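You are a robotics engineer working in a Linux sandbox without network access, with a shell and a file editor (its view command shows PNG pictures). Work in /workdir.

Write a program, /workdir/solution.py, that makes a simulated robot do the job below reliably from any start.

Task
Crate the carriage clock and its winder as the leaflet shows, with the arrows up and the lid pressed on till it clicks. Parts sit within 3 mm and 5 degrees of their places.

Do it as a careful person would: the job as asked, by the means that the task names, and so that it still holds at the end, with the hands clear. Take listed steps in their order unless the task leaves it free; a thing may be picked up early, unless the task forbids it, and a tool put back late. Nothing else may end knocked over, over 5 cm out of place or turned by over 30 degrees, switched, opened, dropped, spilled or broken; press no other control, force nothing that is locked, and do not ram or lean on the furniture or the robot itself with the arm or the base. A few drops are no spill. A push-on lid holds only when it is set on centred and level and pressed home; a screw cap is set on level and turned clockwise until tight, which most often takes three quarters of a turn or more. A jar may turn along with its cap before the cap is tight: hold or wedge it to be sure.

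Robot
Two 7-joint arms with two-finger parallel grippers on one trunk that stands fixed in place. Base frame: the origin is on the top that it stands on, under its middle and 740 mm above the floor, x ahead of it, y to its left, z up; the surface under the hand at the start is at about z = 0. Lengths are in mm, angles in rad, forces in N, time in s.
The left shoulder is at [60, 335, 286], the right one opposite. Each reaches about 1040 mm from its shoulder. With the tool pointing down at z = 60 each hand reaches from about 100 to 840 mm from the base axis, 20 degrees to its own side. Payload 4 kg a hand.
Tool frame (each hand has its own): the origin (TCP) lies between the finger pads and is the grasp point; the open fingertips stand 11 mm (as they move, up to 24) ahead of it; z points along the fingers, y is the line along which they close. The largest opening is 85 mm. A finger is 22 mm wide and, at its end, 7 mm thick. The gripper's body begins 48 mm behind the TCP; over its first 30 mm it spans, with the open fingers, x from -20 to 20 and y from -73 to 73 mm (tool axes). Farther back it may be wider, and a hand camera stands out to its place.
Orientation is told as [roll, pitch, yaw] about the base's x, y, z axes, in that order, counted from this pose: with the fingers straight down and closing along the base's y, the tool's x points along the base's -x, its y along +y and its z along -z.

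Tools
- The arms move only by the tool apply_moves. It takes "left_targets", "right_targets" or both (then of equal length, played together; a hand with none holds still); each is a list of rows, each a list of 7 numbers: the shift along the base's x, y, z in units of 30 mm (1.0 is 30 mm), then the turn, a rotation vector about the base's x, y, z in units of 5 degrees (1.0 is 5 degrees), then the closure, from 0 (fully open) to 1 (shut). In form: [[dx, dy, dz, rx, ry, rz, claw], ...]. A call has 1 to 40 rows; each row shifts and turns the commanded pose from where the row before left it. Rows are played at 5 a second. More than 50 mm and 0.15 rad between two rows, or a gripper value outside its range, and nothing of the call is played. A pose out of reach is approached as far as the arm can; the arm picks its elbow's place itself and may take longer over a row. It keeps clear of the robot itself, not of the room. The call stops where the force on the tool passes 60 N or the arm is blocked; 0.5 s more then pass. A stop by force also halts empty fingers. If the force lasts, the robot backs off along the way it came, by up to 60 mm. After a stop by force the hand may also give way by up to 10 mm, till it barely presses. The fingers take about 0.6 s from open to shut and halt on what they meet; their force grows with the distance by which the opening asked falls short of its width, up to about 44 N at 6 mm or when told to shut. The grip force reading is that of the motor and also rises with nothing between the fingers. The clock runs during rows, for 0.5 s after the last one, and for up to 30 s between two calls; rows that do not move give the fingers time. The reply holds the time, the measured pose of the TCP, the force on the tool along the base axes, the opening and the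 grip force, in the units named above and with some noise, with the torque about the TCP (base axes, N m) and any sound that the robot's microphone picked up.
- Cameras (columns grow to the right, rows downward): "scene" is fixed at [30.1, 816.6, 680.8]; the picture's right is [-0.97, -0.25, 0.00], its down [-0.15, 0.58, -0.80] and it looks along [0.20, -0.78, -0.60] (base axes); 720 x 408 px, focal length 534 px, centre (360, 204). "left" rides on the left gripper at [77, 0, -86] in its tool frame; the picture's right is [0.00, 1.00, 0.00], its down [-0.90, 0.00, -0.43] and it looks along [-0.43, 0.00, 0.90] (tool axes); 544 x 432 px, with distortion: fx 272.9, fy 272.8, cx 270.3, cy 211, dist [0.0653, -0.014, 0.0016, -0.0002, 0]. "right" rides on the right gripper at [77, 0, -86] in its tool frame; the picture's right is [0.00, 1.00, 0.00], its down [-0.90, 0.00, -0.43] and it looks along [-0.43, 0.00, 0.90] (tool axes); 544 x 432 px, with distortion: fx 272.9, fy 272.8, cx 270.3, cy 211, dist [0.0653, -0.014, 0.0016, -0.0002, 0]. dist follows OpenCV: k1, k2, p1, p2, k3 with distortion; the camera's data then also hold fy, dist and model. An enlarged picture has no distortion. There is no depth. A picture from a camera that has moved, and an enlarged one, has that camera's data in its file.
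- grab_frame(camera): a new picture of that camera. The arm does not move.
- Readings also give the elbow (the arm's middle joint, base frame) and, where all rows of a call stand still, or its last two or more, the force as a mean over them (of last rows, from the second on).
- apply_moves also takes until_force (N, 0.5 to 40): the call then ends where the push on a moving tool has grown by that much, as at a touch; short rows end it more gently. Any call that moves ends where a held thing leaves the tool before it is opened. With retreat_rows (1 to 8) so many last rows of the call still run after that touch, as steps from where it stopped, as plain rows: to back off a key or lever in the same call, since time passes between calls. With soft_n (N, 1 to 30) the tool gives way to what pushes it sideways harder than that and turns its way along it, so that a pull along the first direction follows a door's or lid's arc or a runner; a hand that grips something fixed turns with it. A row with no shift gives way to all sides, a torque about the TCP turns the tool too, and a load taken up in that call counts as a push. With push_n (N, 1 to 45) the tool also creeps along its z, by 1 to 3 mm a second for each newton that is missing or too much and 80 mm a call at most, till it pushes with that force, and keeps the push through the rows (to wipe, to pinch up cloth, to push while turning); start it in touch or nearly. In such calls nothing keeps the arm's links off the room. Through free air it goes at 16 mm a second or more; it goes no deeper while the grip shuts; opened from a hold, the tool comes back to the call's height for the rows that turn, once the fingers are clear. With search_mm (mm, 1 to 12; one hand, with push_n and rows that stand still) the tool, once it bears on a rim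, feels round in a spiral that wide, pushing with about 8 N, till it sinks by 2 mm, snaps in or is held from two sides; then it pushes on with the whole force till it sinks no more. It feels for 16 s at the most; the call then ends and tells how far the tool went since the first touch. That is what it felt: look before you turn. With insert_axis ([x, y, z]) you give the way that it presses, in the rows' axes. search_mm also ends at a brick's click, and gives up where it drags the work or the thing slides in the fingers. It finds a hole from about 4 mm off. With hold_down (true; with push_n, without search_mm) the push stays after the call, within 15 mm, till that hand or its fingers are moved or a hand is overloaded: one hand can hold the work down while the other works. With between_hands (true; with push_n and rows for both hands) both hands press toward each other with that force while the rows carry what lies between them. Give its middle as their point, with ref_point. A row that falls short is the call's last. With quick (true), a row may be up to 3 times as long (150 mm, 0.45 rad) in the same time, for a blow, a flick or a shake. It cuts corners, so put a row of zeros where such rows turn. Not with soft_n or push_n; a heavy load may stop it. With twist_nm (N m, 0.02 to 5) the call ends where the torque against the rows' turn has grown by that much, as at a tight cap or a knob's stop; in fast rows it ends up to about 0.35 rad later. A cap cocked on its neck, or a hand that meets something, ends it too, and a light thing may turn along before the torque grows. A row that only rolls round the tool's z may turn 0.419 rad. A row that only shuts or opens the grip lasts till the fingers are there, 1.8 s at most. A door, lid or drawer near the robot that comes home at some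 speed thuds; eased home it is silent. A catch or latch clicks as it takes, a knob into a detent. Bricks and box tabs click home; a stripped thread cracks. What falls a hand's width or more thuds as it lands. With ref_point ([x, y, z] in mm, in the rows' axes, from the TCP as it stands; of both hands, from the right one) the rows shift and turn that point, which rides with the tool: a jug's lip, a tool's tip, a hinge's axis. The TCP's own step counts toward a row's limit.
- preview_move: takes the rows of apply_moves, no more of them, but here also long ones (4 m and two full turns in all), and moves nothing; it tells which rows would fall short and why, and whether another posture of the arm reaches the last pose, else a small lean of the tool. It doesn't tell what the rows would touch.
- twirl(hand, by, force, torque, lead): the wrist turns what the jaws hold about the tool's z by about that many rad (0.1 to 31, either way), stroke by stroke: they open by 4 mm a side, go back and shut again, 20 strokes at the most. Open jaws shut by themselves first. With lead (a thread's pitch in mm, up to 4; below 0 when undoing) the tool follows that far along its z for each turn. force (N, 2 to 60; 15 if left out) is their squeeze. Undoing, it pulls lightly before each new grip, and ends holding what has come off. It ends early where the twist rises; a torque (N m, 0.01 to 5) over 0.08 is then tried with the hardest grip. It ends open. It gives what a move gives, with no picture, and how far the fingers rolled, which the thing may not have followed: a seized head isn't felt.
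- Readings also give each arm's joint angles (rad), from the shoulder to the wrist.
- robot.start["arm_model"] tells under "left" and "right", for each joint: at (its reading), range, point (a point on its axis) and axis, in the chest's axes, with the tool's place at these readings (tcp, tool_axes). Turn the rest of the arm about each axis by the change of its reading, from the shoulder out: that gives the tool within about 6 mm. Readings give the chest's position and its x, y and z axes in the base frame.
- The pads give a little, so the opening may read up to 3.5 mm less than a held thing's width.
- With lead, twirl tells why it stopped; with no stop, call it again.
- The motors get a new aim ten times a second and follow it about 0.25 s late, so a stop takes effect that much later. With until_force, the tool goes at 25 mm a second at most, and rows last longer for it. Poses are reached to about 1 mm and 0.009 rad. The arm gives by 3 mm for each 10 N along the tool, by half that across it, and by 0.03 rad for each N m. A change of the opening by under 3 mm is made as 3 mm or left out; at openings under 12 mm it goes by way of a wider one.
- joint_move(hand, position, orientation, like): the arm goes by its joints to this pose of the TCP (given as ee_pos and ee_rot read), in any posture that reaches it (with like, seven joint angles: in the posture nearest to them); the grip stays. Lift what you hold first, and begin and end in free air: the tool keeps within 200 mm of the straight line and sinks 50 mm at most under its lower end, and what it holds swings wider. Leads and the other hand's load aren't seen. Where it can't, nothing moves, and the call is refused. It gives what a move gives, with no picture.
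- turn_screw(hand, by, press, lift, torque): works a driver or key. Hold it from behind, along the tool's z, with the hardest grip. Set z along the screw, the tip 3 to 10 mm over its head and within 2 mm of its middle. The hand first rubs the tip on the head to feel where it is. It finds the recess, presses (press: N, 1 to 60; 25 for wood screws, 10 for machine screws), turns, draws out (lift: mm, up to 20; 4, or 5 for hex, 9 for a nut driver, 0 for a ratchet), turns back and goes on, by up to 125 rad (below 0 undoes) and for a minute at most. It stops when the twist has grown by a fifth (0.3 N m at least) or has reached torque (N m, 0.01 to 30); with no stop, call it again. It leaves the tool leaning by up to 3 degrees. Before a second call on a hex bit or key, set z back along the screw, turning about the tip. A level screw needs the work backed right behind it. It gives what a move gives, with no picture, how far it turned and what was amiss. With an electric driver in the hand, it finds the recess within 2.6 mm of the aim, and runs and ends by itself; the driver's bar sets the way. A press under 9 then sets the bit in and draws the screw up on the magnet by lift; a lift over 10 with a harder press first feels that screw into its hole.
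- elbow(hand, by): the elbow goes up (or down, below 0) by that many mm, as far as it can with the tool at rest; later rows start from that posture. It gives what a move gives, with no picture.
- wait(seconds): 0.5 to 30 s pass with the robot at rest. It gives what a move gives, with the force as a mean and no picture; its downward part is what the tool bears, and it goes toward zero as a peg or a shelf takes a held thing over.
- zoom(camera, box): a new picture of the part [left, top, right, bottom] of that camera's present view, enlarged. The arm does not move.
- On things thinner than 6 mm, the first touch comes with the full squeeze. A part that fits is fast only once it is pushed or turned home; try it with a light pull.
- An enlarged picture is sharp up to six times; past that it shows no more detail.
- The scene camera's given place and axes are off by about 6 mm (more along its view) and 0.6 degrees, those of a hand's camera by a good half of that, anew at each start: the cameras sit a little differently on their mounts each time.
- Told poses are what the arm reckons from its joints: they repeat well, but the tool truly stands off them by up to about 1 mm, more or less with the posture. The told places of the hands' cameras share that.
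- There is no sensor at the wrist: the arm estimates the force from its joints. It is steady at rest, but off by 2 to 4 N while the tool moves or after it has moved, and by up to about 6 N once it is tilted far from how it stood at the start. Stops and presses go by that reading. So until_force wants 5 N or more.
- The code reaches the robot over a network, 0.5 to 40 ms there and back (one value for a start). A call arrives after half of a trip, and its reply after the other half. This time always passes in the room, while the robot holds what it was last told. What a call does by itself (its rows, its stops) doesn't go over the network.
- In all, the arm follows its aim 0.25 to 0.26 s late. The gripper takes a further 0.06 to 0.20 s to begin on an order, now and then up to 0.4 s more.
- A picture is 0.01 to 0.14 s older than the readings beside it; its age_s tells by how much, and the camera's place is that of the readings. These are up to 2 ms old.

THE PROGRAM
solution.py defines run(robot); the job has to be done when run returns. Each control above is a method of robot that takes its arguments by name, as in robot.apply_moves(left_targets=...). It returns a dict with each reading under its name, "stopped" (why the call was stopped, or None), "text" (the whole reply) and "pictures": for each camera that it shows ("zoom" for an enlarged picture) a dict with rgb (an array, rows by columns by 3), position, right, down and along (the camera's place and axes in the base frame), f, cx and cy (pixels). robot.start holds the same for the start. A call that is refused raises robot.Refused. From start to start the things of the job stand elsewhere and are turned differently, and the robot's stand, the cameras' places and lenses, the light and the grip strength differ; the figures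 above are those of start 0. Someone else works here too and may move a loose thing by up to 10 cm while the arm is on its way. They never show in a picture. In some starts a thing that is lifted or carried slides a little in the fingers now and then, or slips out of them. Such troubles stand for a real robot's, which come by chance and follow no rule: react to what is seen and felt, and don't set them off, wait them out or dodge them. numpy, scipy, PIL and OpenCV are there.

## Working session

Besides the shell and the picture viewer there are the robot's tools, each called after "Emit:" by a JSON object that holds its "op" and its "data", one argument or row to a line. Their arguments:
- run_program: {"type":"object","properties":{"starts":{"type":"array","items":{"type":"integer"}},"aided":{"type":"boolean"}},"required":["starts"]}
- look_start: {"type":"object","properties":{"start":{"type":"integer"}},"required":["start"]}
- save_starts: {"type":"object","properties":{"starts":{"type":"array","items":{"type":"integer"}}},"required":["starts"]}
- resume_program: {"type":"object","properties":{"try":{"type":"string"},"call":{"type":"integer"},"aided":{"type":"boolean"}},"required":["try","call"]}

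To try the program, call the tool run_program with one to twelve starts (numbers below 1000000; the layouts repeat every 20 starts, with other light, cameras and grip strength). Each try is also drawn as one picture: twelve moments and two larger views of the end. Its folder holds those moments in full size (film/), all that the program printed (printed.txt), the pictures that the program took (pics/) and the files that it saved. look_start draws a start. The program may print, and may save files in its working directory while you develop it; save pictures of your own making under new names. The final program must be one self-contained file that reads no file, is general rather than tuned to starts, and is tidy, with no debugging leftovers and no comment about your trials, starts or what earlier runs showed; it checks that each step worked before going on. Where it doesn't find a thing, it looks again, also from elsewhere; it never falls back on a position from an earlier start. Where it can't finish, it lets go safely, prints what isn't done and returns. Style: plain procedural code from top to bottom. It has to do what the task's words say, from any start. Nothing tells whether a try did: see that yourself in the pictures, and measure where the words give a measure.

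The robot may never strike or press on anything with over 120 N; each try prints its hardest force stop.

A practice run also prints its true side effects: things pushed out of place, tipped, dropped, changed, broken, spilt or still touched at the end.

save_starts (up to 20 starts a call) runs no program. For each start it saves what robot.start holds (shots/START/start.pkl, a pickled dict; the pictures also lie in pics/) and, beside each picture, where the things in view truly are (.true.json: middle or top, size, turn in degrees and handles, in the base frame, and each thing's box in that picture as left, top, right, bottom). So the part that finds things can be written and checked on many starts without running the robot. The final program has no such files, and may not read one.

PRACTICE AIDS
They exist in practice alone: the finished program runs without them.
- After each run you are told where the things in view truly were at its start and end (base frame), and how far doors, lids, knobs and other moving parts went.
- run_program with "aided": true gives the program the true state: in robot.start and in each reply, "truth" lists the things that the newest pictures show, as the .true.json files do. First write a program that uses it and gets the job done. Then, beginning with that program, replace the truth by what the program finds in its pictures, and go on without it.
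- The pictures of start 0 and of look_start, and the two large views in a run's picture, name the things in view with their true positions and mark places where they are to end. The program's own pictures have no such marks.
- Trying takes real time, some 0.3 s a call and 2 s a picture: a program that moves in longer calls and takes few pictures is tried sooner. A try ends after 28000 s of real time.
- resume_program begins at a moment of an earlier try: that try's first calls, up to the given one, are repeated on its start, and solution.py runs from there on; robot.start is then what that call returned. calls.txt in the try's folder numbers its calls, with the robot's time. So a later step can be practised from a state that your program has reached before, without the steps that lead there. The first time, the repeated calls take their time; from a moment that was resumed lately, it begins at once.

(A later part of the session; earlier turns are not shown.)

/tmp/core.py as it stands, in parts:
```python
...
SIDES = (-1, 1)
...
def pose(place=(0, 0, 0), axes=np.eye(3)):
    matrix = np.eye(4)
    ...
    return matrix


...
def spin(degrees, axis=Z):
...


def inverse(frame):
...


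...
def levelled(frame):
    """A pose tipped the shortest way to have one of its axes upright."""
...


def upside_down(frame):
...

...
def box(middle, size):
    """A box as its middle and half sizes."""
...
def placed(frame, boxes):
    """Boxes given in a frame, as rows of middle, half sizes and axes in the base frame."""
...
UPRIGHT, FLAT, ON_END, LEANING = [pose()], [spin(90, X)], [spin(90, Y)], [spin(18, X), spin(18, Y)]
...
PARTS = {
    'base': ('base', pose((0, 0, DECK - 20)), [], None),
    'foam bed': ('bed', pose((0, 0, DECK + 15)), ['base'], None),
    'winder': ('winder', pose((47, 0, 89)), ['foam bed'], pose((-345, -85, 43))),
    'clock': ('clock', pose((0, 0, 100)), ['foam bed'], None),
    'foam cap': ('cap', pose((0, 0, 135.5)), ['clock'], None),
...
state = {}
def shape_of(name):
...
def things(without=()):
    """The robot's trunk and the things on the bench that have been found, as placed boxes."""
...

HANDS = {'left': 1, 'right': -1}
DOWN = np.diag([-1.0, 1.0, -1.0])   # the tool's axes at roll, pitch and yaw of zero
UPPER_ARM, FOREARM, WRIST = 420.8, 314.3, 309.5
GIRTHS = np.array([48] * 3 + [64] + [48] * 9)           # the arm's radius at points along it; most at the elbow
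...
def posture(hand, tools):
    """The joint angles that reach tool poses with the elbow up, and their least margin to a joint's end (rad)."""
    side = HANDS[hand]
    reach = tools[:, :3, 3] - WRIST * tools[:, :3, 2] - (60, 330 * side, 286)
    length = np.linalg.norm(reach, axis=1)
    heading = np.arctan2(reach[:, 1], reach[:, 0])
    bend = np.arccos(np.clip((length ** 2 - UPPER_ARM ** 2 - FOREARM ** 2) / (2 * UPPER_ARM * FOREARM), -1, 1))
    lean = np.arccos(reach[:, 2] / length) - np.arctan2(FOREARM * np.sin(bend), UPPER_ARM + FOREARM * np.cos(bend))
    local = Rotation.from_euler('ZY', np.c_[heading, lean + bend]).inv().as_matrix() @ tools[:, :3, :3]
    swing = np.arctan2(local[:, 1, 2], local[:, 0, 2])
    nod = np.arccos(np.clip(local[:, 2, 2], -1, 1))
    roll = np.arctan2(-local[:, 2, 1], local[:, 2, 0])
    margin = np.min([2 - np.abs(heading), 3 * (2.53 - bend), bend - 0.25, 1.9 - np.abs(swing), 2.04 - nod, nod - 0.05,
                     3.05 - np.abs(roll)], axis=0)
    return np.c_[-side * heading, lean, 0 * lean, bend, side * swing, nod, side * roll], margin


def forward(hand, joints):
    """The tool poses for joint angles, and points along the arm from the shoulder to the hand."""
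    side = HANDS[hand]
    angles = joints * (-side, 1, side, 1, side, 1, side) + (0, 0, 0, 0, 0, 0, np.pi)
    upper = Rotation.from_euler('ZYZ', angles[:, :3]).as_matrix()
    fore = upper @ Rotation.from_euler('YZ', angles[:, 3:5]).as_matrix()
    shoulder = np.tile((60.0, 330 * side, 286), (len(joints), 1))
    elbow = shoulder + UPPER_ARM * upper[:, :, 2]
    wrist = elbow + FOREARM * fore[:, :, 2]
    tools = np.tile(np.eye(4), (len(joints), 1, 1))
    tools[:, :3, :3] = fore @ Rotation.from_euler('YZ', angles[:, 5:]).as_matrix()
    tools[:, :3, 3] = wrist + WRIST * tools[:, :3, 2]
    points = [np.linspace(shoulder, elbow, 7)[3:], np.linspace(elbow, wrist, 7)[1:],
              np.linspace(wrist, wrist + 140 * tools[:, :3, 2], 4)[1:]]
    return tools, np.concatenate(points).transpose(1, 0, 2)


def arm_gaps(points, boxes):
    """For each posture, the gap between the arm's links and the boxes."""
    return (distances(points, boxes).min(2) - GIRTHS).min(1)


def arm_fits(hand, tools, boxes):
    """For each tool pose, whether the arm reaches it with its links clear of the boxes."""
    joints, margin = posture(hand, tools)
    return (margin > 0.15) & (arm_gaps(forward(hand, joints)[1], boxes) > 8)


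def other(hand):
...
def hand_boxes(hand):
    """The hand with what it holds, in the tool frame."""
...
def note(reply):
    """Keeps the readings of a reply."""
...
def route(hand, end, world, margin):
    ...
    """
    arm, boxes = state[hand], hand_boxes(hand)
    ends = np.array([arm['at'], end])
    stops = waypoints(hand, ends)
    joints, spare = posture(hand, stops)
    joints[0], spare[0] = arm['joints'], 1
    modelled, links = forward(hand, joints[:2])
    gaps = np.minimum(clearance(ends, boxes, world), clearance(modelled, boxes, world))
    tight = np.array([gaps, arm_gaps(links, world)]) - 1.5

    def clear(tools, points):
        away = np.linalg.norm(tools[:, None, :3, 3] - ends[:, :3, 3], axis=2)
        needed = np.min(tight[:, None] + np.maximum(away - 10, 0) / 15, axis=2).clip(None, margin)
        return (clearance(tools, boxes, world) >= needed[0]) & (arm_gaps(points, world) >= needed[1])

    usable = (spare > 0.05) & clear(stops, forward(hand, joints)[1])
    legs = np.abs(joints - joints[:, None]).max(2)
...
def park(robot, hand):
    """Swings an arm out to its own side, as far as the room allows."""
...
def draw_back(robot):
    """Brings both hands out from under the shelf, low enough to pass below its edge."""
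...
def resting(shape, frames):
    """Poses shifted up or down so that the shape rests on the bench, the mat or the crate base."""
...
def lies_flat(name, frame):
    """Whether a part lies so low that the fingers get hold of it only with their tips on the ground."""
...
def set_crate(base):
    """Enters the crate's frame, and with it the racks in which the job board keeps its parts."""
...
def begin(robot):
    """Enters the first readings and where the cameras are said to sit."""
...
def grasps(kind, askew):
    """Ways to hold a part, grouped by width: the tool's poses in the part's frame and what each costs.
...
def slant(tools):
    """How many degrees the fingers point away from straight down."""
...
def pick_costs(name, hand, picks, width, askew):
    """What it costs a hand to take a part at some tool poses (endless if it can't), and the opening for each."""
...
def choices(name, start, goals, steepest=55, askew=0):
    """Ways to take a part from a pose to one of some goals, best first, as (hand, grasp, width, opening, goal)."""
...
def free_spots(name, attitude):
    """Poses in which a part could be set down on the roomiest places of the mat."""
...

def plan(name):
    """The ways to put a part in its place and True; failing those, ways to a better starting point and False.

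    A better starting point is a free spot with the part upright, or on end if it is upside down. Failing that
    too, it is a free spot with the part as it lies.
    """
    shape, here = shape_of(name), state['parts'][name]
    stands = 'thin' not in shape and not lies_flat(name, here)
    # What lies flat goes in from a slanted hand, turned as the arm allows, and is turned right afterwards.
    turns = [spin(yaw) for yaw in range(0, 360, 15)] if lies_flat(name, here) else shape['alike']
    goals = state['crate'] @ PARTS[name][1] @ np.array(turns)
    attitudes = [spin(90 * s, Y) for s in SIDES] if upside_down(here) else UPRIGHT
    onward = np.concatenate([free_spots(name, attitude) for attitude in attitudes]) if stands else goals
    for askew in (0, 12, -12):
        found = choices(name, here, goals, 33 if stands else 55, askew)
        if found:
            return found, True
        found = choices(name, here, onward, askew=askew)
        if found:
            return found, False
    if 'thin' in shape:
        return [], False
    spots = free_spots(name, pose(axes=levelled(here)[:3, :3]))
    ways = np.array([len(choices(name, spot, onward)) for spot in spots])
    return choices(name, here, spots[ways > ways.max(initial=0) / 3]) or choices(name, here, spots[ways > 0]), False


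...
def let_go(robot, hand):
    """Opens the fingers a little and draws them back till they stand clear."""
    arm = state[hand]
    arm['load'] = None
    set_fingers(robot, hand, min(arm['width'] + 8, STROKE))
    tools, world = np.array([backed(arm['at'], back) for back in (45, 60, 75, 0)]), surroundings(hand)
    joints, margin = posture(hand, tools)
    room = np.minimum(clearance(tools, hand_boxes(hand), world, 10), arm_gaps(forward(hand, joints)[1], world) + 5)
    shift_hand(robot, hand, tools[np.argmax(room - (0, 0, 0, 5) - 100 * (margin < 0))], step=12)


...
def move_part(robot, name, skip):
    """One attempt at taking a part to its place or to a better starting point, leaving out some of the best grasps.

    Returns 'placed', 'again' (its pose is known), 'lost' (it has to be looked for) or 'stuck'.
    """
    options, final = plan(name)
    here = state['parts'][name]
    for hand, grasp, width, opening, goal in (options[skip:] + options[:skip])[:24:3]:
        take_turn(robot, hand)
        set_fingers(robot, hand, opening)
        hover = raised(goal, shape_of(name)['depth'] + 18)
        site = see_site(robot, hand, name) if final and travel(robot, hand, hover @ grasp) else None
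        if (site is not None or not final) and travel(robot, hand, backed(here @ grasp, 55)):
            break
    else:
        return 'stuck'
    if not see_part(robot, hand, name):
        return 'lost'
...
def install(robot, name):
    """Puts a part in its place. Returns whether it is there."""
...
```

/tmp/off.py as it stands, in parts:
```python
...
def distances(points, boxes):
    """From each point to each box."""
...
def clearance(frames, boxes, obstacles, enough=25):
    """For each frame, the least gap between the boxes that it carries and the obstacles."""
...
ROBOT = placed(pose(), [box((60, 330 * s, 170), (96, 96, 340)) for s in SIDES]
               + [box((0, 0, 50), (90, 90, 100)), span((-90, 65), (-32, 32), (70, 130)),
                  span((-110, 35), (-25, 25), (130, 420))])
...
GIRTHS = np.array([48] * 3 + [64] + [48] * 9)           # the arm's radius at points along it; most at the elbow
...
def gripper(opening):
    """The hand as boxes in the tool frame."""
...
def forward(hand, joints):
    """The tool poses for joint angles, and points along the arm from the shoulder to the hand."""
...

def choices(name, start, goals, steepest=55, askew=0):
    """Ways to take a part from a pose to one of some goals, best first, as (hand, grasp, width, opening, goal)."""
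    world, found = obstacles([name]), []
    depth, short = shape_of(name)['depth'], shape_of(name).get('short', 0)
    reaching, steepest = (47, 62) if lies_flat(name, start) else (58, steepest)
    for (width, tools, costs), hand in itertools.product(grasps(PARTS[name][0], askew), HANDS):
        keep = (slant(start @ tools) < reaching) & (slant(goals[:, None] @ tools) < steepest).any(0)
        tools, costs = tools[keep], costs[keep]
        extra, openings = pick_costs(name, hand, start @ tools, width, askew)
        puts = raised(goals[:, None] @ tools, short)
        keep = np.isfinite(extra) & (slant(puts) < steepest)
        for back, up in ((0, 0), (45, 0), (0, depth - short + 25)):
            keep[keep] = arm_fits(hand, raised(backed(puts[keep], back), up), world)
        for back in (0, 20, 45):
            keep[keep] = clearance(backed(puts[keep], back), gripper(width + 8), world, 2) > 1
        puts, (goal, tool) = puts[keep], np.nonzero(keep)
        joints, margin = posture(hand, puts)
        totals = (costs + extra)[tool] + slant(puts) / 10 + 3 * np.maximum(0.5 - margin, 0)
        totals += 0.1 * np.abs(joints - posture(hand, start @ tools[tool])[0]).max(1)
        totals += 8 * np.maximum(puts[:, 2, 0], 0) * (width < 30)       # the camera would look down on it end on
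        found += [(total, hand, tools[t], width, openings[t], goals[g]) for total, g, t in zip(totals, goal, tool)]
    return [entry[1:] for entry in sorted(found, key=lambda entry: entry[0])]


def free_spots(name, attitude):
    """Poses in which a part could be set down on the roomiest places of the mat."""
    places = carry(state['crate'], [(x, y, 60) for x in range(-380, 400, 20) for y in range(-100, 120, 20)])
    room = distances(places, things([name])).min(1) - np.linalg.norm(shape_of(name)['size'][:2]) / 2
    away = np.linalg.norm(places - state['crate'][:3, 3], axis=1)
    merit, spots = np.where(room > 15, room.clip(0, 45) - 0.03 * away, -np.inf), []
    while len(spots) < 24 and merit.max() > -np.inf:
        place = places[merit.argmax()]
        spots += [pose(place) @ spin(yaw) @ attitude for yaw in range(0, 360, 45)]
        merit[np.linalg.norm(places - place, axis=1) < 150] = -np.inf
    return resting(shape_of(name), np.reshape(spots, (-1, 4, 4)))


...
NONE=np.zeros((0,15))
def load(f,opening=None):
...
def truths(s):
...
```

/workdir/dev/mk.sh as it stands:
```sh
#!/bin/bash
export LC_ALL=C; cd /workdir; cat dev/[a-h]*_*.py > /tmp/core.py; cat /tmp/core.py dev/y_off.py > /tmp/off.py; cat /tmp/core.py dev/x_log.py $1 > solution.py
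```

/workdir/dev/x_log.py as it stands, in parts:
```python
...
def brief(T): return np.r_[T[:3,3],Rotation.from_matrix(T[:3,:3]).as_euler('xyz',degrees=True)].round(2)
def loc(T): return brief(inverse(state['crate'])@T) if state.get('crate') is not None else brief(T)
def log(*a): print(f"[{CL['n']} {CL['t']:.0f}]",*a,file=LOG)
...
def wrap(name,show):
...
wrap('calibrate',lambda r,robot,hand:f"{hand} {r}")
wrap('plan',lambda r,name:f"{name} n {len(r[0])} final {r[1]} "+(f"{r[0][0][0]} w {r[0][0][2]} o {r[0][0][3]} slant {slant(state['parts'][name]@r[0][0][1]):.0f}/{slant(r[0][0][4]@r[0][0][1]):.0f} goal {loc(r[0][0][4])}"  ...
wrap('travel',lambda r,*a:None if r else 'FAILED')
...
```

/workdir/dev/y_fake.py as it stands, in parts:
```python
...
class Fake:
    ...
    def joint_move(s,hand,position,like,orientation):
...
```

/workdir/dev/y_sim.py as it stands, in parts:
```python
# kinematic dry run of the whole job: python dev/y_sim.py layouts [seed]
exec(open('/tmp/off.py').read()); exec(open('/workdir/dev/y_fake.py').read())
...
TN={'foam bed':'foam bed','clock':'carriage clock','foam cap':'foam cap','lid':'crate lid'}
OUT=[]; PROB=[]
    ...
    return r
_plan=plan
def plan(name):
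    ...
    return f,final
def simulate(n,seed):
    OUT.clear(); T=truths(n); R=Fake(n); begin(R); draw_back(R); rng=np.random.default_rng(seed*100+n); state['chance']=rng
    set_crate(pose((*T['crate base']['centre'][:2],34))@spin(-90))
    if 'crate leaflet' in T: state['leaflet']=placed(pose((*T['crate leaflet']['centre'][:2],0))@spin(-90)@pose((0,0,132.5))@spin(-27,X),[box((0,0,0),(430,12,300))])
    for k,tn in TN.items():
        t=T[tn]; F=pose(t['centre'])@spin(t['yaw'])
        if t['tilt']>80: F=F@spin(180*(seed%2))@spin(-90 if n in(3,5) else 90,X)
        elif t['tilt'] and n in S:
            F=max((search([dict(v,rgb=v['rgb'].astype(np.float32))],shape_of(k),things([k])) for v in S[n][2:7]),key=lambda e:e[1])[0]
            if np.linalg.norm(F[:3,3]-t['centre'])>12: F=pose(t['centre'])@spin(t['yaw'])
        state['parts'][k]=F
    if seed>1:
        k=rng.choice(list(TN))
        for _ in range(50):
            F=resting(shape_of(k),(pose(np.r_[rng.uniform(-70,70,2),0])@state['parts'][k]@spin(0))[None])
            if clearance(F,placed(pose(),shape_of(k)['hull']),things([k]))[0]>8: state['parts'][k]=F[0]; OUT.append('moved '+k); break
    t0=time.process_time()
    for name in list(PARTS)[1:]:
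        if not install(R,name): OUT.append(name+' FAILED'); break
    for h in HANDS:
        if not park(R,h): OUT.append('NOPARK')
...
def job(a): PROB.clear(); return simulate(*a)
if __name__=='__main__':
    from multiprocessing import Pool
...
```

View /tmp/m1.png

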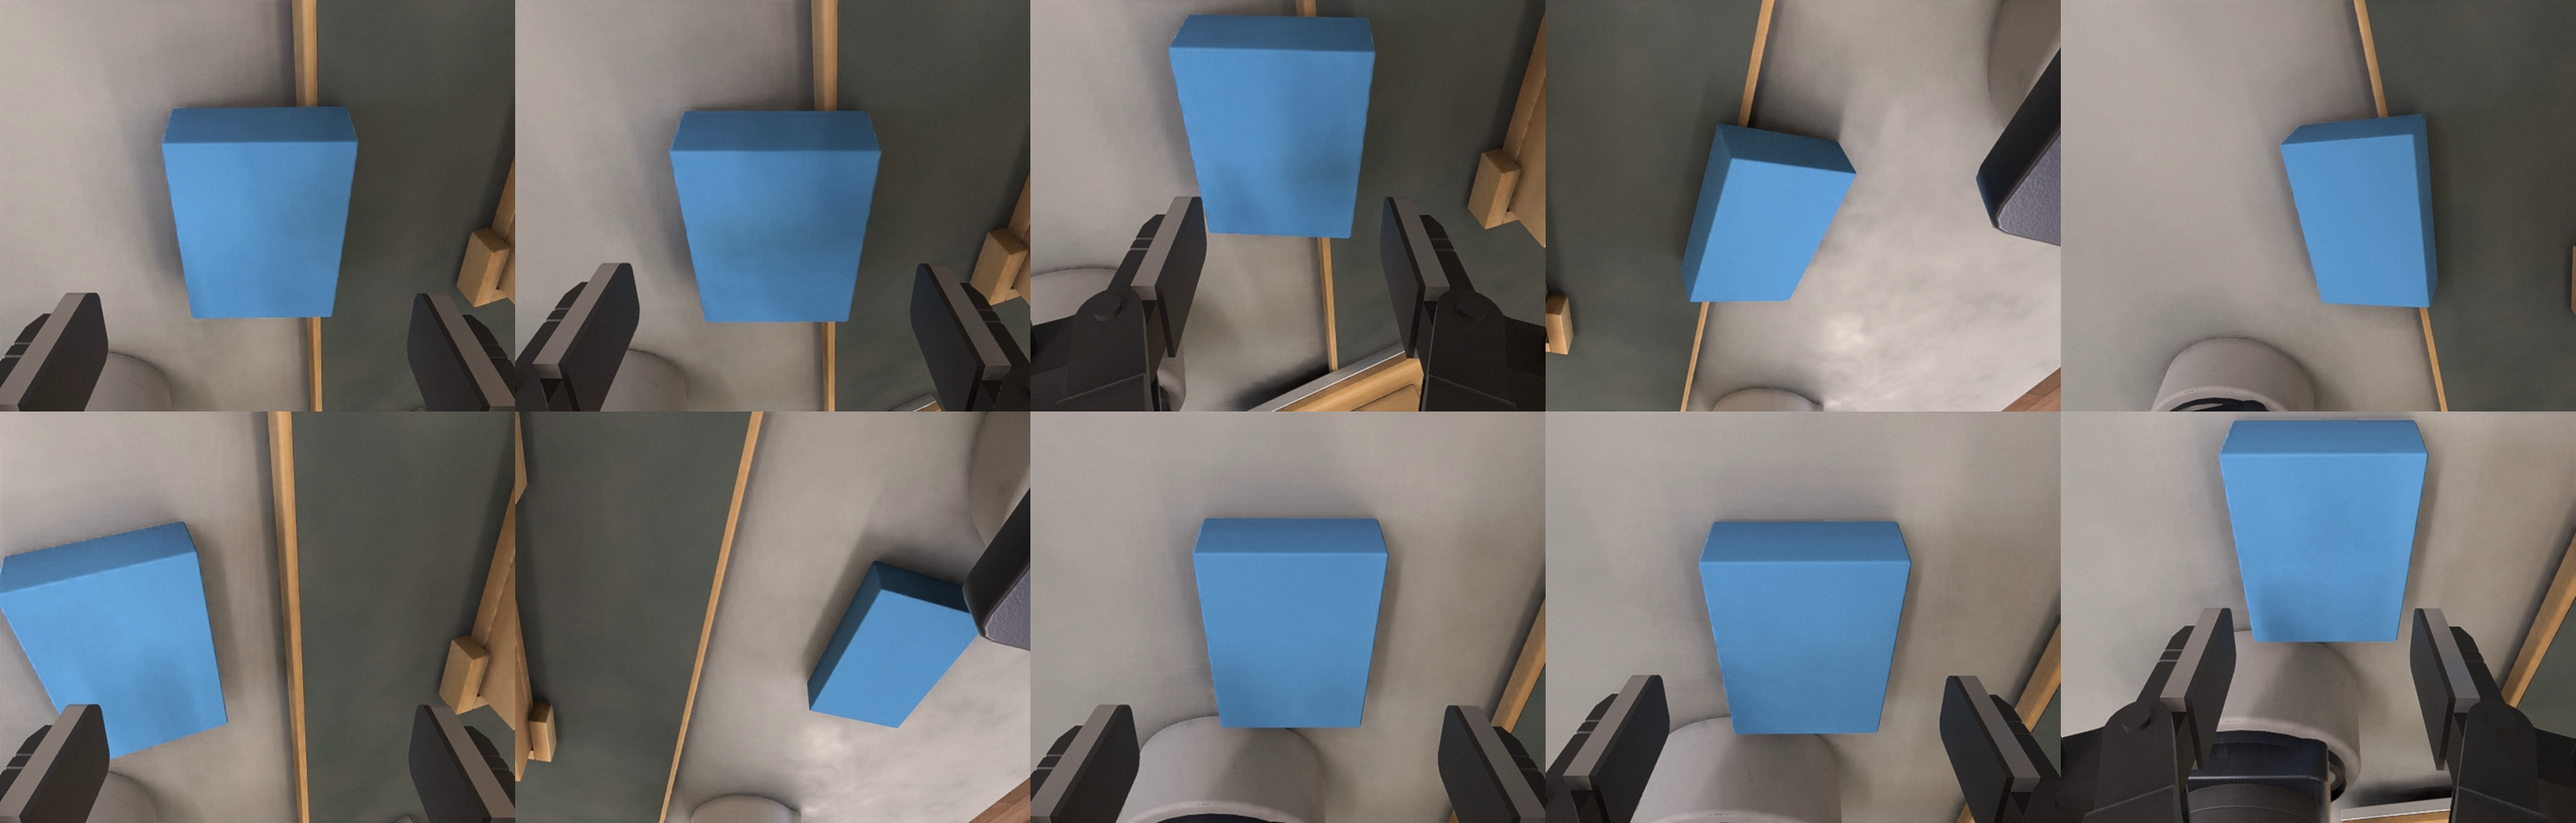

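```bash
cd /workdir; grep -c REFUSED runs/0[3-5]*/log.txt | grep -v ":0"; ls runs/0[3-5]*/log.txt | wc -l; grep -h REFUSED runs/*/log.txt | sed 's/^\[[0-9 ]*\]//' | sort | uniq -c | sort -rn | cut -c1-200 | head
cat > /tmp/r2.py <<'E'
exec(open('/tmp/off.py').read())
for j in ([1.4,1.14,0,.98,.36,1.72,-2.7],[1.39,1.1,0,1.04,.37,1.7,-2.7],[1.26,.82,.02,1.32,.08,1.55,-2.38]):
    t,p=forward('left',np.array([j])); d=distances(p[0],ROBOT)-GIRTHS[:,None]
    print(p[0].round()[[3,9,12]].tolist(), d.min(0).round(), d.argmin(0), clearance(t,gripper(84),ROBOT,200))
    q=forward('right',np.array([[-1.121,-.122,.079,2.07,.007,1.192,2.089]]))[1][0]
    sh=np.linspace((60,-330,286),q[3],8)
    print(' upper arm axis dist',np.linalg.norm(p[0][:,None]-sh,axis=2).min().round())
E
python3 /tmp/r2.py
```

```text
runs/037_start85/log.txt:1
runs/037_start88/log.txt:1
runs/037_start92/log.txt:3
runs/037_start96/log.txt:5
runs/038_start105/log.txt:2
runs/039_start124/log.txt:2
runs/039_start130/log.txt:1
runs/042_start172/log.txt:1
runs/045_start172/log.txt:1
runs/048_start180/log.txt:1
runs/048_start192/log.txt:1
runs/048_start196/log.txt:1
runs/053_start164/log.txt:1
runs/057_start174/log.txt:1
runs/059_start246/log.txt:4
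128
     29  REFUSED joint_move it found no way there; nothing moved
[[125.0, -47.0, 462.0], [171.0, -311.0, 298.0], [204.0, -219.0, 198.0]] [  9.  96. 207. 194.  32.] [ 8  0 12 12  2] [64.31]
 upper arm axis dist 113.0
[[127.0, -39.0, 477.0], [175.0, -299.0, 307.0], [209.0, -207.0, 208.0]] [ 17.  95. 207. 192.  37.] [ 8  0 12 12  2] [77.31]
 upper arm axis dist 121.0
[[154.0, 37.0, 573.0], [241.0, -213.0, 404.0], [230.0, -140.0, 285.0]] [113.  85. 230. 203. 104.] [10  0 12 12  1] [76.54]
 upper arm axis dist 214.0
```

```bash
cd /workdir; cat > /tmp/res.py <<'E'

def run(robot):
    state.clear(); state.update({hand: dict(load=None, closure=0.0) for hand in HANDS}); note(robot.start)
    j0=np.array([1.26,0.82,0,1.32,0.08,1.55,-2.38])
    def go(j):
        c=forward('left',np.array([j]))[0][0]
        try:
            r=note(robot.joint_move(hand='left',position=c[:3,3].tolist(),like=list(j),orientation=Rotation.from_matrix(c[:3,:3]@DOWN).as_euler('xyz').tolist())); return 'ok '+str(r['stopped'])[:40]+' dev %.2f'%np.abs(state['left']['joints']-j).max()
        except robot.Refused as e: return 'REF'
    for j1 in ([1.4,1.14,0,.98,.36,1.72,-2.7],[1.5,1.0,0,1.1,.3,1.55,-2.7],[1.55,0.8,0,1.3,.3,1.5,-2.7]):
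        for s in (.3,.5,.6,.7,.8,.9,1):
            j=j0+s*(np.array(j1)-j0); t,p=forward('left',j[None])
            if t[0,2,3]<100 and j1[0]>1.45: continue
            res=go(j)
            print(s,t[0,:3,3].round(),'wrist',p[0,9].round(),'stand gap',(distances(p[0],ROBOT)-GIRTHS[:,None]).min(0).round()[[0,4]],'to shoulder',np.linalg.norm(p[0]-(60,-330,286),axis=1).min().round(),res)
        go(j0)
E
cat /tmp/core.py /tmp/res.py > solution.py
```

```text
(no output)
```

Emit:
{"op": "resume_program", "data": {
  "try": "058_start246",
  "call": 146
}}

```text
start 246: the program ran to its end; ended at 271 s after 23 calls; force stops 0; side effects: none; picture: runs/061_start246/film.png
truly, at the start (base frame, mm): foam bed middle [305.0, 332.0, 29.0], turned -88.0 degrees; carriage clock middle [255.0, 629.0, 20.0], turned -155.0 degrees; clock winder middle [200.0, 475.0, 43.0], turned -90.0 degrees; foam cap middle [109.0, 111.0, 20.0], turned 85.0 degrees; corner post middle [385.0, 300.0, 78.0], turned -90.0 degrees; corner post middle [385.0, 365.0, 78.0], turned -90.0 degrees; corner post middle [385.0, 430.0, 78.0], turned -90.0 degrees; corner post middle [385.0, 495.0, 78.0], turned -90.0 degrees; long panel middle [400.0, -80.0, 61.0], turned -90.0 degrees; short panel middle [400.0, -225.0, 61.0], turned -90.0 degrees; long panel middle [345.0, -80.0, 61.0], turned -90.0 degrees; short panel middle [345.0, -225.0, 61.0], turned -90.0 degrees; crate lid middle [141.0, -185.0, 31.0], turned -165.0 degrees; crate base middle [285.0, 130.0, 37.0], turned -90.0 degrees; crate leaflet middle [556.0, 143.0, 133.0], turned -91.0 degrees; crate job board middle [285.0, 130.0, 15.0], turned -90.0 degrees
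truly, at the end (base frame, mm): foam bed middle [285.0, 130.0, 69.0], turned -89.0 degrees; carriage clock middle [265.0, -51.0, 34.0], turned -20.0 degrees; clock winder middle [286.0, 83.0, 89.0], turned -89.0 degrees; foam cap middle [109.0, 111.0, 20.0], turned 85.0 degrees; corner post middle [385.0, 300.0, 78.0], turned -90.0 degrees; corner post middle [385.0, 365.0, 78.0], turned -90.0 degrees; corner post middle [385.0, 430.0, 78.0], turned -90.0 degrees; short panel middle [400.0, -225.0, 61.0], turned -90.0 degrees; long panel middle [345.0, -80.0, 61.0], turned -90.0 degrees; short panel middle [345.0, -225.0, 61.0], turned -90.0 degrees; crate lid middle [141.0, -185.0, 31.0], turned -165.0 degrees; crate base middle [285.0, 130.0, 37.0], turned -90.0 degrees; crate job board middle [285.0, 130.0, 15.0], turned -90.0 degrees; orange t-shirt middle [271.0, -471.0, 32.0], its own corners (two of the hem, then the upper outer ends) [[186.0, -485.0, 2.0], [263.0, -467.0, 1.0], [319.0, -569.0, 1.0], [214.0, -397.0, 1.0]], the middle of its top edge [361.0, -499.0, 2.0], 20% lying open; crate leaflet middle [556.0, 143.0, 133.0], turned -91.0 degrees
0.3 [223. -70. 121.] wrist [ 219. -248.  374.] stand gap [73. 81.] to shoulder 200.0 ok None dev 0.03
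0.5 [230. -80. 109.] wrist [ 207. -268.  354.] stand gap [53. 67.] to shoulder 173.0 ok None dev 0.01
0.6 [234. -86. 102.] wrist [ 200. -278.  343.] stand gap [44. 59.] to shoulder 160.0 ok None dev 0.02
0.7 [237. -91.  96.] wrist [ 193. -287.  332.] stand gap [37. 51.] to shoulder 147.0 ok None dev 0.04
0.8 [240. -96.  90.] wrist [ 186. -295.  321.] stand gap [28. 44.] to shoulder 135.0 ok None dev 0.03
0.9 [ 242. -101.   84.] wrist [ 178. -303.  309.] stand gap [18. 38.] to shoulder 124.0 ok None dev 0.05
1 [ 245. -107.   77.] wrist [ 171. -311.  298.] stand gap [ 9. 32.] to shoulder 113.0 REF
0.3 [206. -80. 127.] wrist [ 199. -243.  390.] stand gap [63. 83.] to shoulder 191.0 ok None dev 0.04
0.5 [202. -98. 118.] wrist [ 174. -259.  380.] stand gap [32. 69.] to shoulder 161.0 ok None dev 0.03
0.6 [ 200. -107.  113.] wrist [ 161. -267.  375.] stand gap [17. 60.] to shoulder 146.0 ok None dev 0.04
0.7 [ 197. -116.  109.] wrist [ 147. -274.  370.] stand gap [ 2. 51.] to shoulder 131.0 ok None dev 0.03
0.8 [ 193. -125.  105.] wrist [ 133. -281.  365.] stand gap [-13.  43.] to shoulder 116.0 REF
0.9 [ 189. -135.  100.] wrist [ 119. -288.  360.] stand gap [-25.  34.] to shoulder 101.0 REF
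0.3 [197. -70. 143.] wrist [ 187. -228.  409.] stand gap [67. 92.] to shoulder 198.0 ok None dev 0.03
0.5 [188. -81. 146.] wrist [ 155. -235.  412.] stand gap [45. 86.] to shoulder 177.0 ok None dev 0.01
0.6 [183. -87. 147.] wrist [ 138. -238.  414.] stand gap [36. 83.] to shoulder 168.0 ok None dev 0.02
0.7 [178. -93. 149.] wrist [ 122. -240.  415.] stand gap [29. 81.] to shoulder 160.0 ok None dev 0.03
0.8 [172. -99. 151.] wrist [ 105. -241.  417.] stand gap [25. 76.] to shoulder 153.0 ok None dev 0.04
0.9 [ 167. -105.  153.] wrist [  89. -242.  419.] stand gap [24. 72.] to shoulder 148.0 ok None dev 0.04
1 [ 160. -111.  155.] wrist [  72. -243.  421.] stand gap [23. 69.] to shoulder 143.0 ok None dev 0.05
```

```bash
cd /workdir; cp /tmp/core.py solution.py; mkdir -p dev_bak_058; cp dev/*.py dev_bak_058/; cp /tmp/final_058.txt dev_bak_058/
python3 - <<'E'
import re,glob
def sub(old,new,n=1):
    hits=[f for f in sorted(glob.glob('dev/[a-h]*_*.py')) if old in open(f).read()]
    assert len(hits)==1,(old,hits); s=open(hits[0]).read(); assert s.count(old)==n,(old,s.count(old)); open(hits[0],'w').write(s.replace(old,new))
sub("HANDS = {'left': 1, 'right': -1}\n","HANDS = {'left': 1, 'right': -1}\nSHOULDERS = {hand: np.array([60.0, 330 * side, 286]) for hand, side in HANDS.items()}\n")
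sub("WRIST * tools[:, :3, 2] - (60, 330 * side, 286)","WRIST * tools[:, :3, 2] - SHOULDERS[hand]")
sub("np.tile((60.0, 330 * side, 286), (len(joints), 1))","np.tile(SHOULDERS[hand], (len(joints), 1))")
sub('''def arm_gaps(points, boxes):
    """For each posture, the gap between the arm's links and the boxes."""
    return (distances(points, boxes).min(2) - GIRTHS).min(1)
''','''def arm_gaps(hand, points, boxes):
    """For each posture, the gap between an arm's links and the boxes or the other arm's shoulder."""
    to_shoulder = np.linalg.norm(points - SHOULDERS[other(hand)], axis=2) - 85
    return (np.minimum(distances(points, boxes).min(2), to_shoulder) - GIRTHS).min(1)
''')
sub("(arm_gaps(forward(hand, joints)[1], boxes) > 8)","(arm_gaps(hand, forward(hand, joints)[1], boxes) > 8)")
sub("arm_gaps(links, world)","arm_gaps(hand, links, world)")
sub("arm_gaps(points, world)","arm_gaps(hand, points, world)")
sub('''    room = np.minimum(clearance(tools, hand_boxes(hand), world, 10), arm_gaps(forward(hand, joints)[1], world) + 5)
''','''    links = forward(hand, joints)[1]
    room = np.minimum(clearance(tools, hand_boxes(hand), world, 10), arm_gaps(hand, links, world) + 5)
''')
s=open('dev/g_plan.py').read(); i=s.index('def plan(name):')
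print(repr(s[i:][-200:]))
s=s[:i]+'''def plans(name):
    """Lists of ways to move a part, the most promising list first, each with whether it leads to the part's place.

    The others lead to a better starting point: a free spot with the part upright, or on end if it is upside
    down, and as a last resort a free spot with the part as it lies.
    """
    shape, here = shape_of(name), state['parts'][name]
    stands = 'thin' not in shape and not lies_flat(name, here)
    # What lies flat goes in from a slanted hand, turned as the arm allows, and is turned right afterwards.
    turns = [spin(yaw) for yaw in range(0, 360, 15)] if lies_flat(name, here) else shape['alike']
    goals = state['crate'] @ PARTS[name][1] @ np.array(turns)
    attitudes = [spin(90 * s, Y) for s in SIDES] if upside_down(here) else UPRIGHT
    onward = np.concatenate([free_spots(name, attitude) for attitude in attitudes]) if stands else goals
    for askew in (0, 12, -12):
        yield choices(name, here, goals, 33 if stands else 55, askew), True
        if stands:
            yield choices(name, here, onward, askew=askew), False
    if 'thin' not in shape:
        spots = free_spots(name, pose(axes=levelled(here)[:3, :3]))
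        ways = np.array([len(choices(name, spot, onward)) for spot in spots])
        for least in (ways.max(initial=0) / 3, 0):
            yield choices(name, here, spots[ways > least]), False
'''+s[i:][len(s[i:].rstrip('\n'))+1:]
open('dev/g_plan.py','w').write(s)
sub('''    options, final = plan(name)
    here = state['parts'][name]
    for hand, grasp, width, opening, goal in (options[skip:] + options[:skip])[:24:3]:
''','''    here = state['parts'][name]
    options = ((*way, final) for ways, final in plans(name) for way in (ways[skip:] + ways[:skip])[:24:3])
    for hand, grasp, width, opening, goal, final in options:
''')
# dev helpers
s=open('dev/x_log.py').read()
a=s.index("wrap('plan',"); b=s.index('\n',a)
s=s[:a]+'''_plans=plans
def plans(name):
    for k,r in enumerate(_plans(name)):
        if r[0]: log('plan',f"{name} tier {k} n {len(r[0])} final {r[1]} {r[0][0][0]} w {r[0][0][2]} o {r[0][0][3]} slant {slant(state['parts'][name]@r[0][0][1]):.0f}/{slant(r[0][0][4]@r[0][0][1]):.0f} goal {loc(r[0][0][4])}")
        yield r
import warnings; warnings.simplefilter('ignore')'''+s[b:]
open('dev/x_log.py','w').write(s)
s=open('dev/y_sim.py').read()
a=s.index('_plan=plan'); b=s.index('def simulate')
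s=s[:a]+'''_plans=plans
def plans(name):
    for k,(f,final) in enumerate(_plans(name)):
        if f:
            h,g,w,o,G=f[0]; sl=slant(state['parts'][name]@g),slant(G@g)
            if max(sl)>25 or not final or k: OUT.append(f'{name[-5:]}:T{k}{h[0]} n{len(f)} w{w} o{o:.0f} {sl[0]:.0f}/{sl[1]:.0f}'+('' if final else ' '+str(brief(inverse(state["crate"])@G)[[0,1,5]].round().astype(int).tolist())))
        yield f,final
    OUT.append(name+':NONE')
'''+s[b:]
open('dev/y_sim.py','w').write(s)
E
bash dev/mk.sh; cp /tmp/core.py solution.py; awk 'length>120' /tmp/core.py; diff /tmp/final_058.txt /tmp/core.py | grep -c '^[<>]'; export OMP_NUM_THREADS=1 OPENBLAS_NUM_THREADS=1; timeout 570 python3 dev/y_sim.py "range(20)" "[0]" 2>&1 | cut -c1-260
```

```text
'3, :3]))\n    ways = np.array([len(choices(name, spot, onward)) for spot in spots])\n    return choices(name, here, spots[ways > ways.max(initial=0) / 3]) or choices(name, here, spots[ways > 0]), False\n'
52
0/0 t324 cpu3 inder:T0l n2 w24 o46 30/30
1/0 t272 cpu2 lid:T0r n12 w22 o44 30/30
2/0 t311 cpu2 
3/0 t379 cpu4 clock:T6l n89 w62 o84 0/0 [-380, 0, 80] | clock:T1l n30 w62 o84 45/45 [-380, 0, 90]
4/0 t317 cpu2 
5/0 t431 cpu5 inder:T0l n2 w24 o46 30/30 | clock:T6l n14 w62 o84 0/0 [180, -40, 122] | clock:T1r n3 w62 o84 45/45 [-380, 0, 90]
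6/0 t376 cpu4 clock:T6l n66 w62 o84 0/0 [-380, 0, -110] | clock:T1l n8 w62 o84 45/45 [-380, 0, 90]
7/0 t300 cpu2 m cap:T2r n18 w58 o80 20/19
8/0 t334 cpu2 
9/0 t307 cpu2 
10/0 t291 cpu2 m cap:T0l n4 w58 o80 30/30
11/0 t300 cpu2 m cap:T0r n10 w58 o80 15/30
12/0 t354 cpu3 
13/0 t350 cpu2 m cap:T0r n8 w58 o66 32/30
14/0 t419 cpu4 clock:T6l n16 w72 o85 15/15 [180, -40, -58] | clock:T1r n10 w62 o84 45/45 [-180, 0, 180]
15/0 t293 cpu2 
16/0 t303 cpu2 
17/0 t322 cpu2 
18/0 t341 cpu4 clock:T6l n196 w62 o84 0/0 [180, -40, 71] | clock:T1l n34 w62 o84 45/45 [180, -40, 45]
<string>:1468: UserWarning: Gimbal lock detected. Setting third angle to zero since it is not possible to uniquely determine all angles.
19/0 t384 cpu4 inder:T0l n2 w24 o46 30/30 | clock:T6l n6 w40 o62 13/30 [-180, 0, 0] | clock:T1l n5 w40 o62 45/45 [160, -100, -90]
```

```bash
cd /workdir; export OMP_NUM_THREADS=1 OPENBLAS_NUM_THREADS=1; timeout 570 python3 dev/y_sim.py "range(20)" "[1,2,3,4,5,6]" 2>&1 > /tmp/sim.out; wc -l /tmp/sim.out; grep -E "FAILED|NONE|NOPARK|NOVIEW|X[lr]|T[3-57]" /tmp/sim.out | cut -c1-300
```

```text
<string>:1468: UserWarning: Gimbal lock detected. Setting third angle to zero since it is not possible to uniquely determine all angles.
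<string>:1468: UserWarning: Gimbal lock detected. Setting third angle to zero since it is not possible to uniquely determine all angles.
120 /tmp/sim.out
7/5 t159 cpu34 moved foam cap | foam cap:NONE | foam cap:NONE | foam cap:NONE | foam cap:NONE | foam cap:NONE | foam cap:NONE | foam cap:NONE | foam cap:NONE | foam cap:NONE | foam cap:NONE | foam cap FAILED
19/6 t372 cpu2 moved clock | inder:T0l n2 w24 o46 30/30 | clock:T3l n7 w40 o62 29/46 [-180, 0, 180]
```

```bash
cd /workdir; cat > /tmp/mv.py <<'E'
import os; os.environ['OMP_NUM_THREADS']=os.environ['OPENBLAS_NUM_THREADS']='1'
import warnings; warnings.simplefilter('ignore')
src=open('/workdir/dev/y_sim.py').read().split("if __name__")[0]; exec(src)
ATTEMPTS=4
NAME=sys.argv[1]
def one(a):
    n,seed=a; OUT.clear(); T=truths(n); R=Fake(n); begin(R); draw_back(R); rng=np.random.default_rng(seed*100+n); state['chance']=rng
    set_crate(pose((*T['crate base']['centre'][:2],34))@spin(-90))
    if 'crate leaflet' in T: state['leaflet']=placed(pose((*T['crate leaflet']['centre'][:2],0))@spin(-90)@pose((0,0,132.5))@spin(-27,X),[box((0,0,0),(430,12,300))])
    for k,tn in TN.items():
        t=T[tn]; F=pose(t['centre'])@spin(t['yaw'])
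        if t['tilt']>80: F=F@spin(180*(seed%2))@spin(-90 if n in(3,5) else 90,X)
        state['parts'][k]=F
    for k in list(PARTS)[1:list(PARTS).index(NAME)]: state['parts'][k]=state['crate']@PARTS[k][1]
    for h in HANDS: park(R,h)
    F0=state['parts'][NAME]; sh=shape_of(NAME)
    for _ in range(80):
        a=rng.uniform(0,6.3); F=pose(F0[:3,3]+rng.uniform(40,100)*np.array([np.cos(a),np.sin(a),0]))@spin(rng.uniform(-20,20))@pose(axes=F0[:3,:3])
        F=resting(sh,F[None])
        if clearance(F,placed(pose(),sh['hull']),things([NAME]))[0]>5: state['parts'][NAME]=F[0]; break
    at=state['parts'][NAME]; gap=clearance(at[None],placed(pose(),sh['hull']),things([NAME]))[0]
    ok=install(R,NAME)
    return ok,n,seed,brief(at).round().tolist(),round(gap),' | '.join(OUT)[:160],at
if __name__=='__main__':
    from multiprocessing import Pool
    R=Pool(2).map(one,[(n,s) for n in range(20) for s in range(int(sys.argv[2]))],2)
    print(NAME,sum(r[0] for r in R),'of',len(R)); pickle.dump(R,open('/tmp/mv_%s.pkl'%NAME[-3:],'wb'))
    for r in R:
        if not r[0]: print(r[1:6])
E
timeout 280 python3 /tmp/mv.py "foam cap" 8; timeout 280 python3 /tmp/mv.py "clock" 6
```

```text
foam cap 158 of 160
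(9, 5, [97.0, 28.0, 12.0, 0.0, 0.0, -85.0], 21, 'foam cap:NONE | foam cap:NONE | foam cap:NONE | foam cap:NONE')
(10, 5, [155.0, 288.0, 26.0, 0.0, 0.0, -106.0], 14, 'foam cap:NONE | foam cap:NONE | foam cap:NONE | foam cap:NONE')
clock 113 of 120
(5, 0, [265.0, 530.0, 20.0, -90.0, 0.0, 5.0], 25, 'clock:NONE | clock:NONE | clock:NONE | clock:NONE')
(5, 2, [272.0, 617.0, 20.0, -90.0, 0.0, -13.0], 25, 'clock:NONE | clock:NONE | clock:NONE | clock:NONE')
(5, 3, [296.0, 600.0, 20.0, -90.0, 0.0, 164.0], 25, 'clock:NONE | clock:NONE | clock:NONE | clock:NONE')
(6, 0, [254.0, 682.0, 20.0, 90.0, 0.0, -135.0], 25, 'clock:NONE | clock:NONE | clock:NONE | clock:NONE')
(14, 1, [604.0, 280.0, 20.0, 90.0, 0.0, -115.0], 13, 'clock:NONE | clock:NONE | clock:NONE | clock:NONE')
(18, 2, [380.0, 716.0, 20.0, 90.0, 0.0, -141.0], 25, 'clock:NONE | clock:NONE | clock:NONE | clock:NONE')
(18, 3, [352.0, 729.0, 20.0, 90.0, 0.0, 28.0], 25, 'clock:NONE | clock:NONE | clock:NONE | clock:NONE')
```

```bash
cd /workdir; timeout 280 python3 /tmp/mv.py "foam bed" 6; timeout 280 python3 /tmp/mv.py "lid" 6
```

```text
foam bed 120 of 120
lid 120 of 120
```

```bash
cd /workdir; cat > /tmp/mv2.py <<'E'
import sys; sys.argv=['x',sys.argv[1],'0']
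exec(open('/tmp/mv.py').read().split("if __name__")[0])
R=pickle.load(open('/tmp/mv_%s.pkl'%NAME[-3:],'rb'))
def install(robot,name):
    here=state['parts'][name]; out=[]
    for (w,tools,c),h in itertools.product(grasps(PARTS[name][0],0),HANDS):
        k=slant(here@tools)<58; e,_=pick_costs(name,h,here@tools[k],w,0); ok=np.isfinite(e)
        if ok.any(): out.append((w,h[0],int(ok.sum()),sorted(set(slant(here@tools[k][ok]).round().astype(int).tolist()))))
    spots=free_spots(name,pose(axes=levelled(here)[:3,:3])); onward=free_spots(name,pose())
    ways=np.array([len(choices(name,s,onward)) for s in spots]); reach=np.array([len(choices(name,here,s[None])) for s in spots])
    print('  at',brief(inverse(state['crate'])@here).round(),'picks',out); print('  spots',[brief(inverse(state['crate'])@s)[:2].round().tolist() for s in spots[::8]]); print('  ways',ways.tolist()); print('  reach',reach.tolist())
for r in R:
    if not r[0]: print(r[1:4]); one((r[1],r[2]))
E
python3 /tmp/mv2.py clock; python3 /tmp/mv2.py "foam cap"
```

```text
Traceback (most recent call last):
  File "/tmp/mv2.py", line 2, in <module>
    exec(open('/tmp/mv.py').read().split("if __name__")[0])
    ~~~~^^^^^^^^^^^^^^^^^^^^^^^^^^^^^^^^^^^^^^^^^^^^^^^^^^^
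  File "<string>", line 3
    src=open('/workdir/dev/y_sim.py').read().split("
                                                   ^
SyntaxError: unterminated string literal (detected at line 3)
Traceback (most recent call last):
  File "/tmp/mv2.py", line 2, in <module>
    exec(open('/tmp/mv.py').read().split("if __name__")[0])
    ~~~~^^^^^^^^^^^^^^^^^^^^^^^^^^^^^^^^^^^^^^^^^^^^^^^^^^^
  File "<string>", line 3
    src=open('/workdir/dev/y_sim.py').read().split("
                                                   ^
SyntaxError: unterminated string literal (detected at line 3)
```

```bash
cd /workdir; sed -i "s|split(\"if __name__\")\[0\])|rsplit('if __name__',1)[0])|" /tmp/mv2.py; python3 /tmp/mv2.py clock; python3 /tmp/mv2.py "foam cap"
```

```text
(5, 0, [265.0, 530.0, 20.0, -90.0, 0.0, 5.0])
  at [-500.  -20.   20.  -90.    0.   95.] picks [(62, 'l', 31, [0, 15, 30]), (62, 'r', 9, [45])]
  spots [[-180.0, 0.0], [180.0, -40.0], [-380.0, 0.0]]
  ways [0, 0, 0, 0, 0, 0, 0, 0, 0, 0, 0, 0, 0, 0, 0, 0, 0, 0, 0, 0, 14, 0, 0, 0]
  reach [6, 2, 2, 14, 27, 11, 9, 16, 28, 30, 31, 28, 22, 24, 20, 30, 23, 0, 0, 0, 0, 3, 1, 12]
(5, 2, [272.0, 617.0, 20.0, -90.0, 0.0, -13.0])
  at [-587.  -13.   20.  -90.    0.   77.] picks []
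  spots [[-180.0, 0.0], [180.0, -40.0], [-380.0, 0.0]]
  ways [0, 0, 0, 0, 0, 0, 0, 0, 0, 3, 0, 0, 0, 0, 0, 0, 0, 1, 0, 0, 0, 0, 0, 0]
  reach [0, 0, 0, 0, 0, 0, 0, 0, 0, 0, 0, 0, 0, 0, 0, 0, 0, 0, 0, 0, 0, 0, 0, 0]
(5, 3, [296.0, 600.0, 20.0, -90.0, 0.0, 164.0])
  at [-570.   11.   20.  -90.    0. -106.] picks []
  spots [[-180.0, 0.0], [180.0, -40.0], [-380.0, 0.0]]
  ways [0, 0, 0, 0, 0, 0, 0, 0, 0, 0, 0, 0, 0, 4, 0, 0, 0, 0, 0, 0, 0, 1, 0, 0]
  reach [0, 0, 0, 0, 0, 0, 0, 0, 0, 0, 0, 0, 0, 0, 0, 0, 0, 0, 0, 0, 0, 0, 0, 0]
(6, 0, [254.0, 682.0, 20.0, 90.0, 0.0, -135.0])
  at [-552.  -31.   20.   90.    0.  -45.] picks []
  spots [[-180.0, -0.0], [180.0, -20.0], [-380.0, 0.0]]
  ways [0, 0, 0, 0, 0, 0, 0, 9, 0, 0, 0, 10, 0, 0, 0, 0, 9, 0, 0, 27, 0, 0, 0, 3]
  reach [0, 0, 0, 0, 0, 0, 0, 0, 0, 0, 0, 0, 0, 0, 0, 0, 0, 0, 0, 0, 0, 0, 0, 0]
(14, 1, [604.0, 280.0, 20.0, 90.0, 0.0, -115.0])
  at [-300.  269.   20.   90.   -0.  -25.] picks [(72, 'l', 2, [15, 30])]
  spots [[-180.0, 0.0], [180.0, -40.0], [-380.0, 0.0]]
  ways [0, 0, 8, 0, 0, 0, 0, 0, 0, 0, 0, 0, 0, 0, 0, 8, 0, 0, 7, 0, 0, 0, 8, 8]
  reach [1, 1, 0, 2, 1, 1, 0, 0, 0, 0, 2, 1, 2, 1, 0, 0, 2, 2, 0, 0, 0, 0, 0, 0]
(18, 2, [380.0, 716.0, 20.0, 90.0, 0.0, -141.0])
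  at [-536.   45.   20.   90.   -0.  -51.] picks []
  spots [[-180.0, -0.0], [180.0, -40.0], [-380.0, 0.0]]
  ways [0, 0, 4, 0, 0, 0, 0, 28, 12, 0, 34, 34, 0, 0, 0, 0, 62, 16, 0, 41, 0, 0, 0, 47]
  reach [0, 0, 0, 0, 0, 0, 0, 0, 0, 0, 0, 0, 0, 0, 0, 0, 0, 0, 0, 0, 0, 0, 0, 0]
(18, 3, [352.0, 729.0, 20.0, 90.0, 0.0, 28.0])
  at [-549.   17.   20.   90.    0.  118.] picks []
  spots [[-180.0, -0.0], [180.0, -40.0], [-380.0, 0.0]]
  ways [0, 0, 0, 0, 28, 0, 0, 0, 0, 0, 0, 0, 12, 0, 0, 34, 0, 0, 0, 17, 62, 28, 0, 14]
  reach [0, 0, 0, 0, 0, 0, 0, 0, 0, 0, 0, 0, 0, 0, 0, 0, 0, 0, 0, 0, 0, 0, 0, 0]
(9, 5, [97.0, 28.0, 12.0, 0.0, 0.0, -85.0])
  at [ 102. -188.   12.    0.    0.    5.] picks []
  spots [[-200.0, -20.0], [-380.0, 0.0], [180.0, -20.0]]
  ways [318, 315, 184, 369, 318, 315, 184, 369, 407, 337, 135, 176, 407, 337, 135, 176, 714, 589, 600, 395, 714, 589, 600, 395]
  reach [0, 0, 0, 0, 0, 0, 0, 0, 0, 0, 0, 0, 0, 0, 0, 0, 0, 0, 0, 0, 0, 0, 0, 0]
(10, 5, [155.0, 288.0, 26.0, 0.0, 0.0, -106.0])
  at [-108. -180.   26.    0.    0.  -16.] picks []
  spots [[-200.0, -20.0], [180.0, -40.0], [-380.0, 0.0]]
  ways [511, 564, 75, 163, 511, 564, 75, 163, 743, 595, 727, 713, 743, 595, 727, 713, 486, 619, 434, 185, 486, 619, 434, 185]
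  reach [0, 0, 0, 0, 0, 0, 0, 0, 0, 0, 0, 0, 0, 0, 0, 0, 0, 0, 0, 0, 0, 0, 0, 0]
```

```bash
cd /workdir; cat > /tmp/mv3.py <<'E'
import sys; V=sys.argv[1]; sys.argv=['x','clock','0']
core=open('/tmp/off.py').read()
if 's' in V: core=core.replace("def choices(name, start, goals, steepest=55, askew=0):","def choices(name, start, goals, steepest=62, askew=0):")
if 'r' in V: core=core.replace("else (58, steepest)","else (62, steepest)")
if 'y' in V: core=core.replace("while len(spots) < 24","while len(spots) < 36").replace("for yaw in range(0, 360, 45)]\n        merit","for yaw in range(0, 360, 30)]\n        merit")
if 'p' in V: core=core.replace("while len(spots) < 24","while len(spots) < 48").replace("axis=1) < 150] = -np.inf","axis=1) < 90] = -np.inf")
open(f'/tmp/off_{V}.py','w').write(core)
s=open('/tmp/mv.py').read().rsplit('if __name__',1)[0].replace("; exec(src)",f"; exec(src.replace('/tmp/off.py','/tmp/off_{V}.py'))")
exec(s)
def job(a):
    t=time.process_time(); r=one(a); return r,time.process_time()-t
from multiprocessing import Pool
R=Pool(2).map(job,[(n,s) for n in (3,5,6,14,18) for s in range(10)],1)
print(V,sum(r[0] for r,_ in R),'of',len(R),'two-move',sum(r[0] and 'T6' not in r[5] and 'T7' not in r[5] for r,_ in R),'cpu',np.round(np.percentile([t for _,t in R],[50,90,100]),1),[r[1:4] for r,_ in R if not r[0] and r[3][1]-truths(r[1])['crate base']['centre'][1]<520])
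E
for v in 0 s sr y; do timeout 200 python3 /tmp/mv3.py $v; done
```

```text
0 40 of 50 two-move 11 cpu [2.3 6.1 6.3] [(5, 0, [265.0, 530.0, 20.0, -90.0, 0.0, 5.0]), (14, 1, [604.0, 280.0, 20.0, 90.0, 0.0, -115.0])]
s 43 of 50 two-move 17 cpu [2.  5.3 5.7] []
sr 43 of 50 two-move 17 cpu [2.1 5.5 6. ] []
y 42 of 50 two-move 11 cpu [2.7 7.8 8.2] []
```

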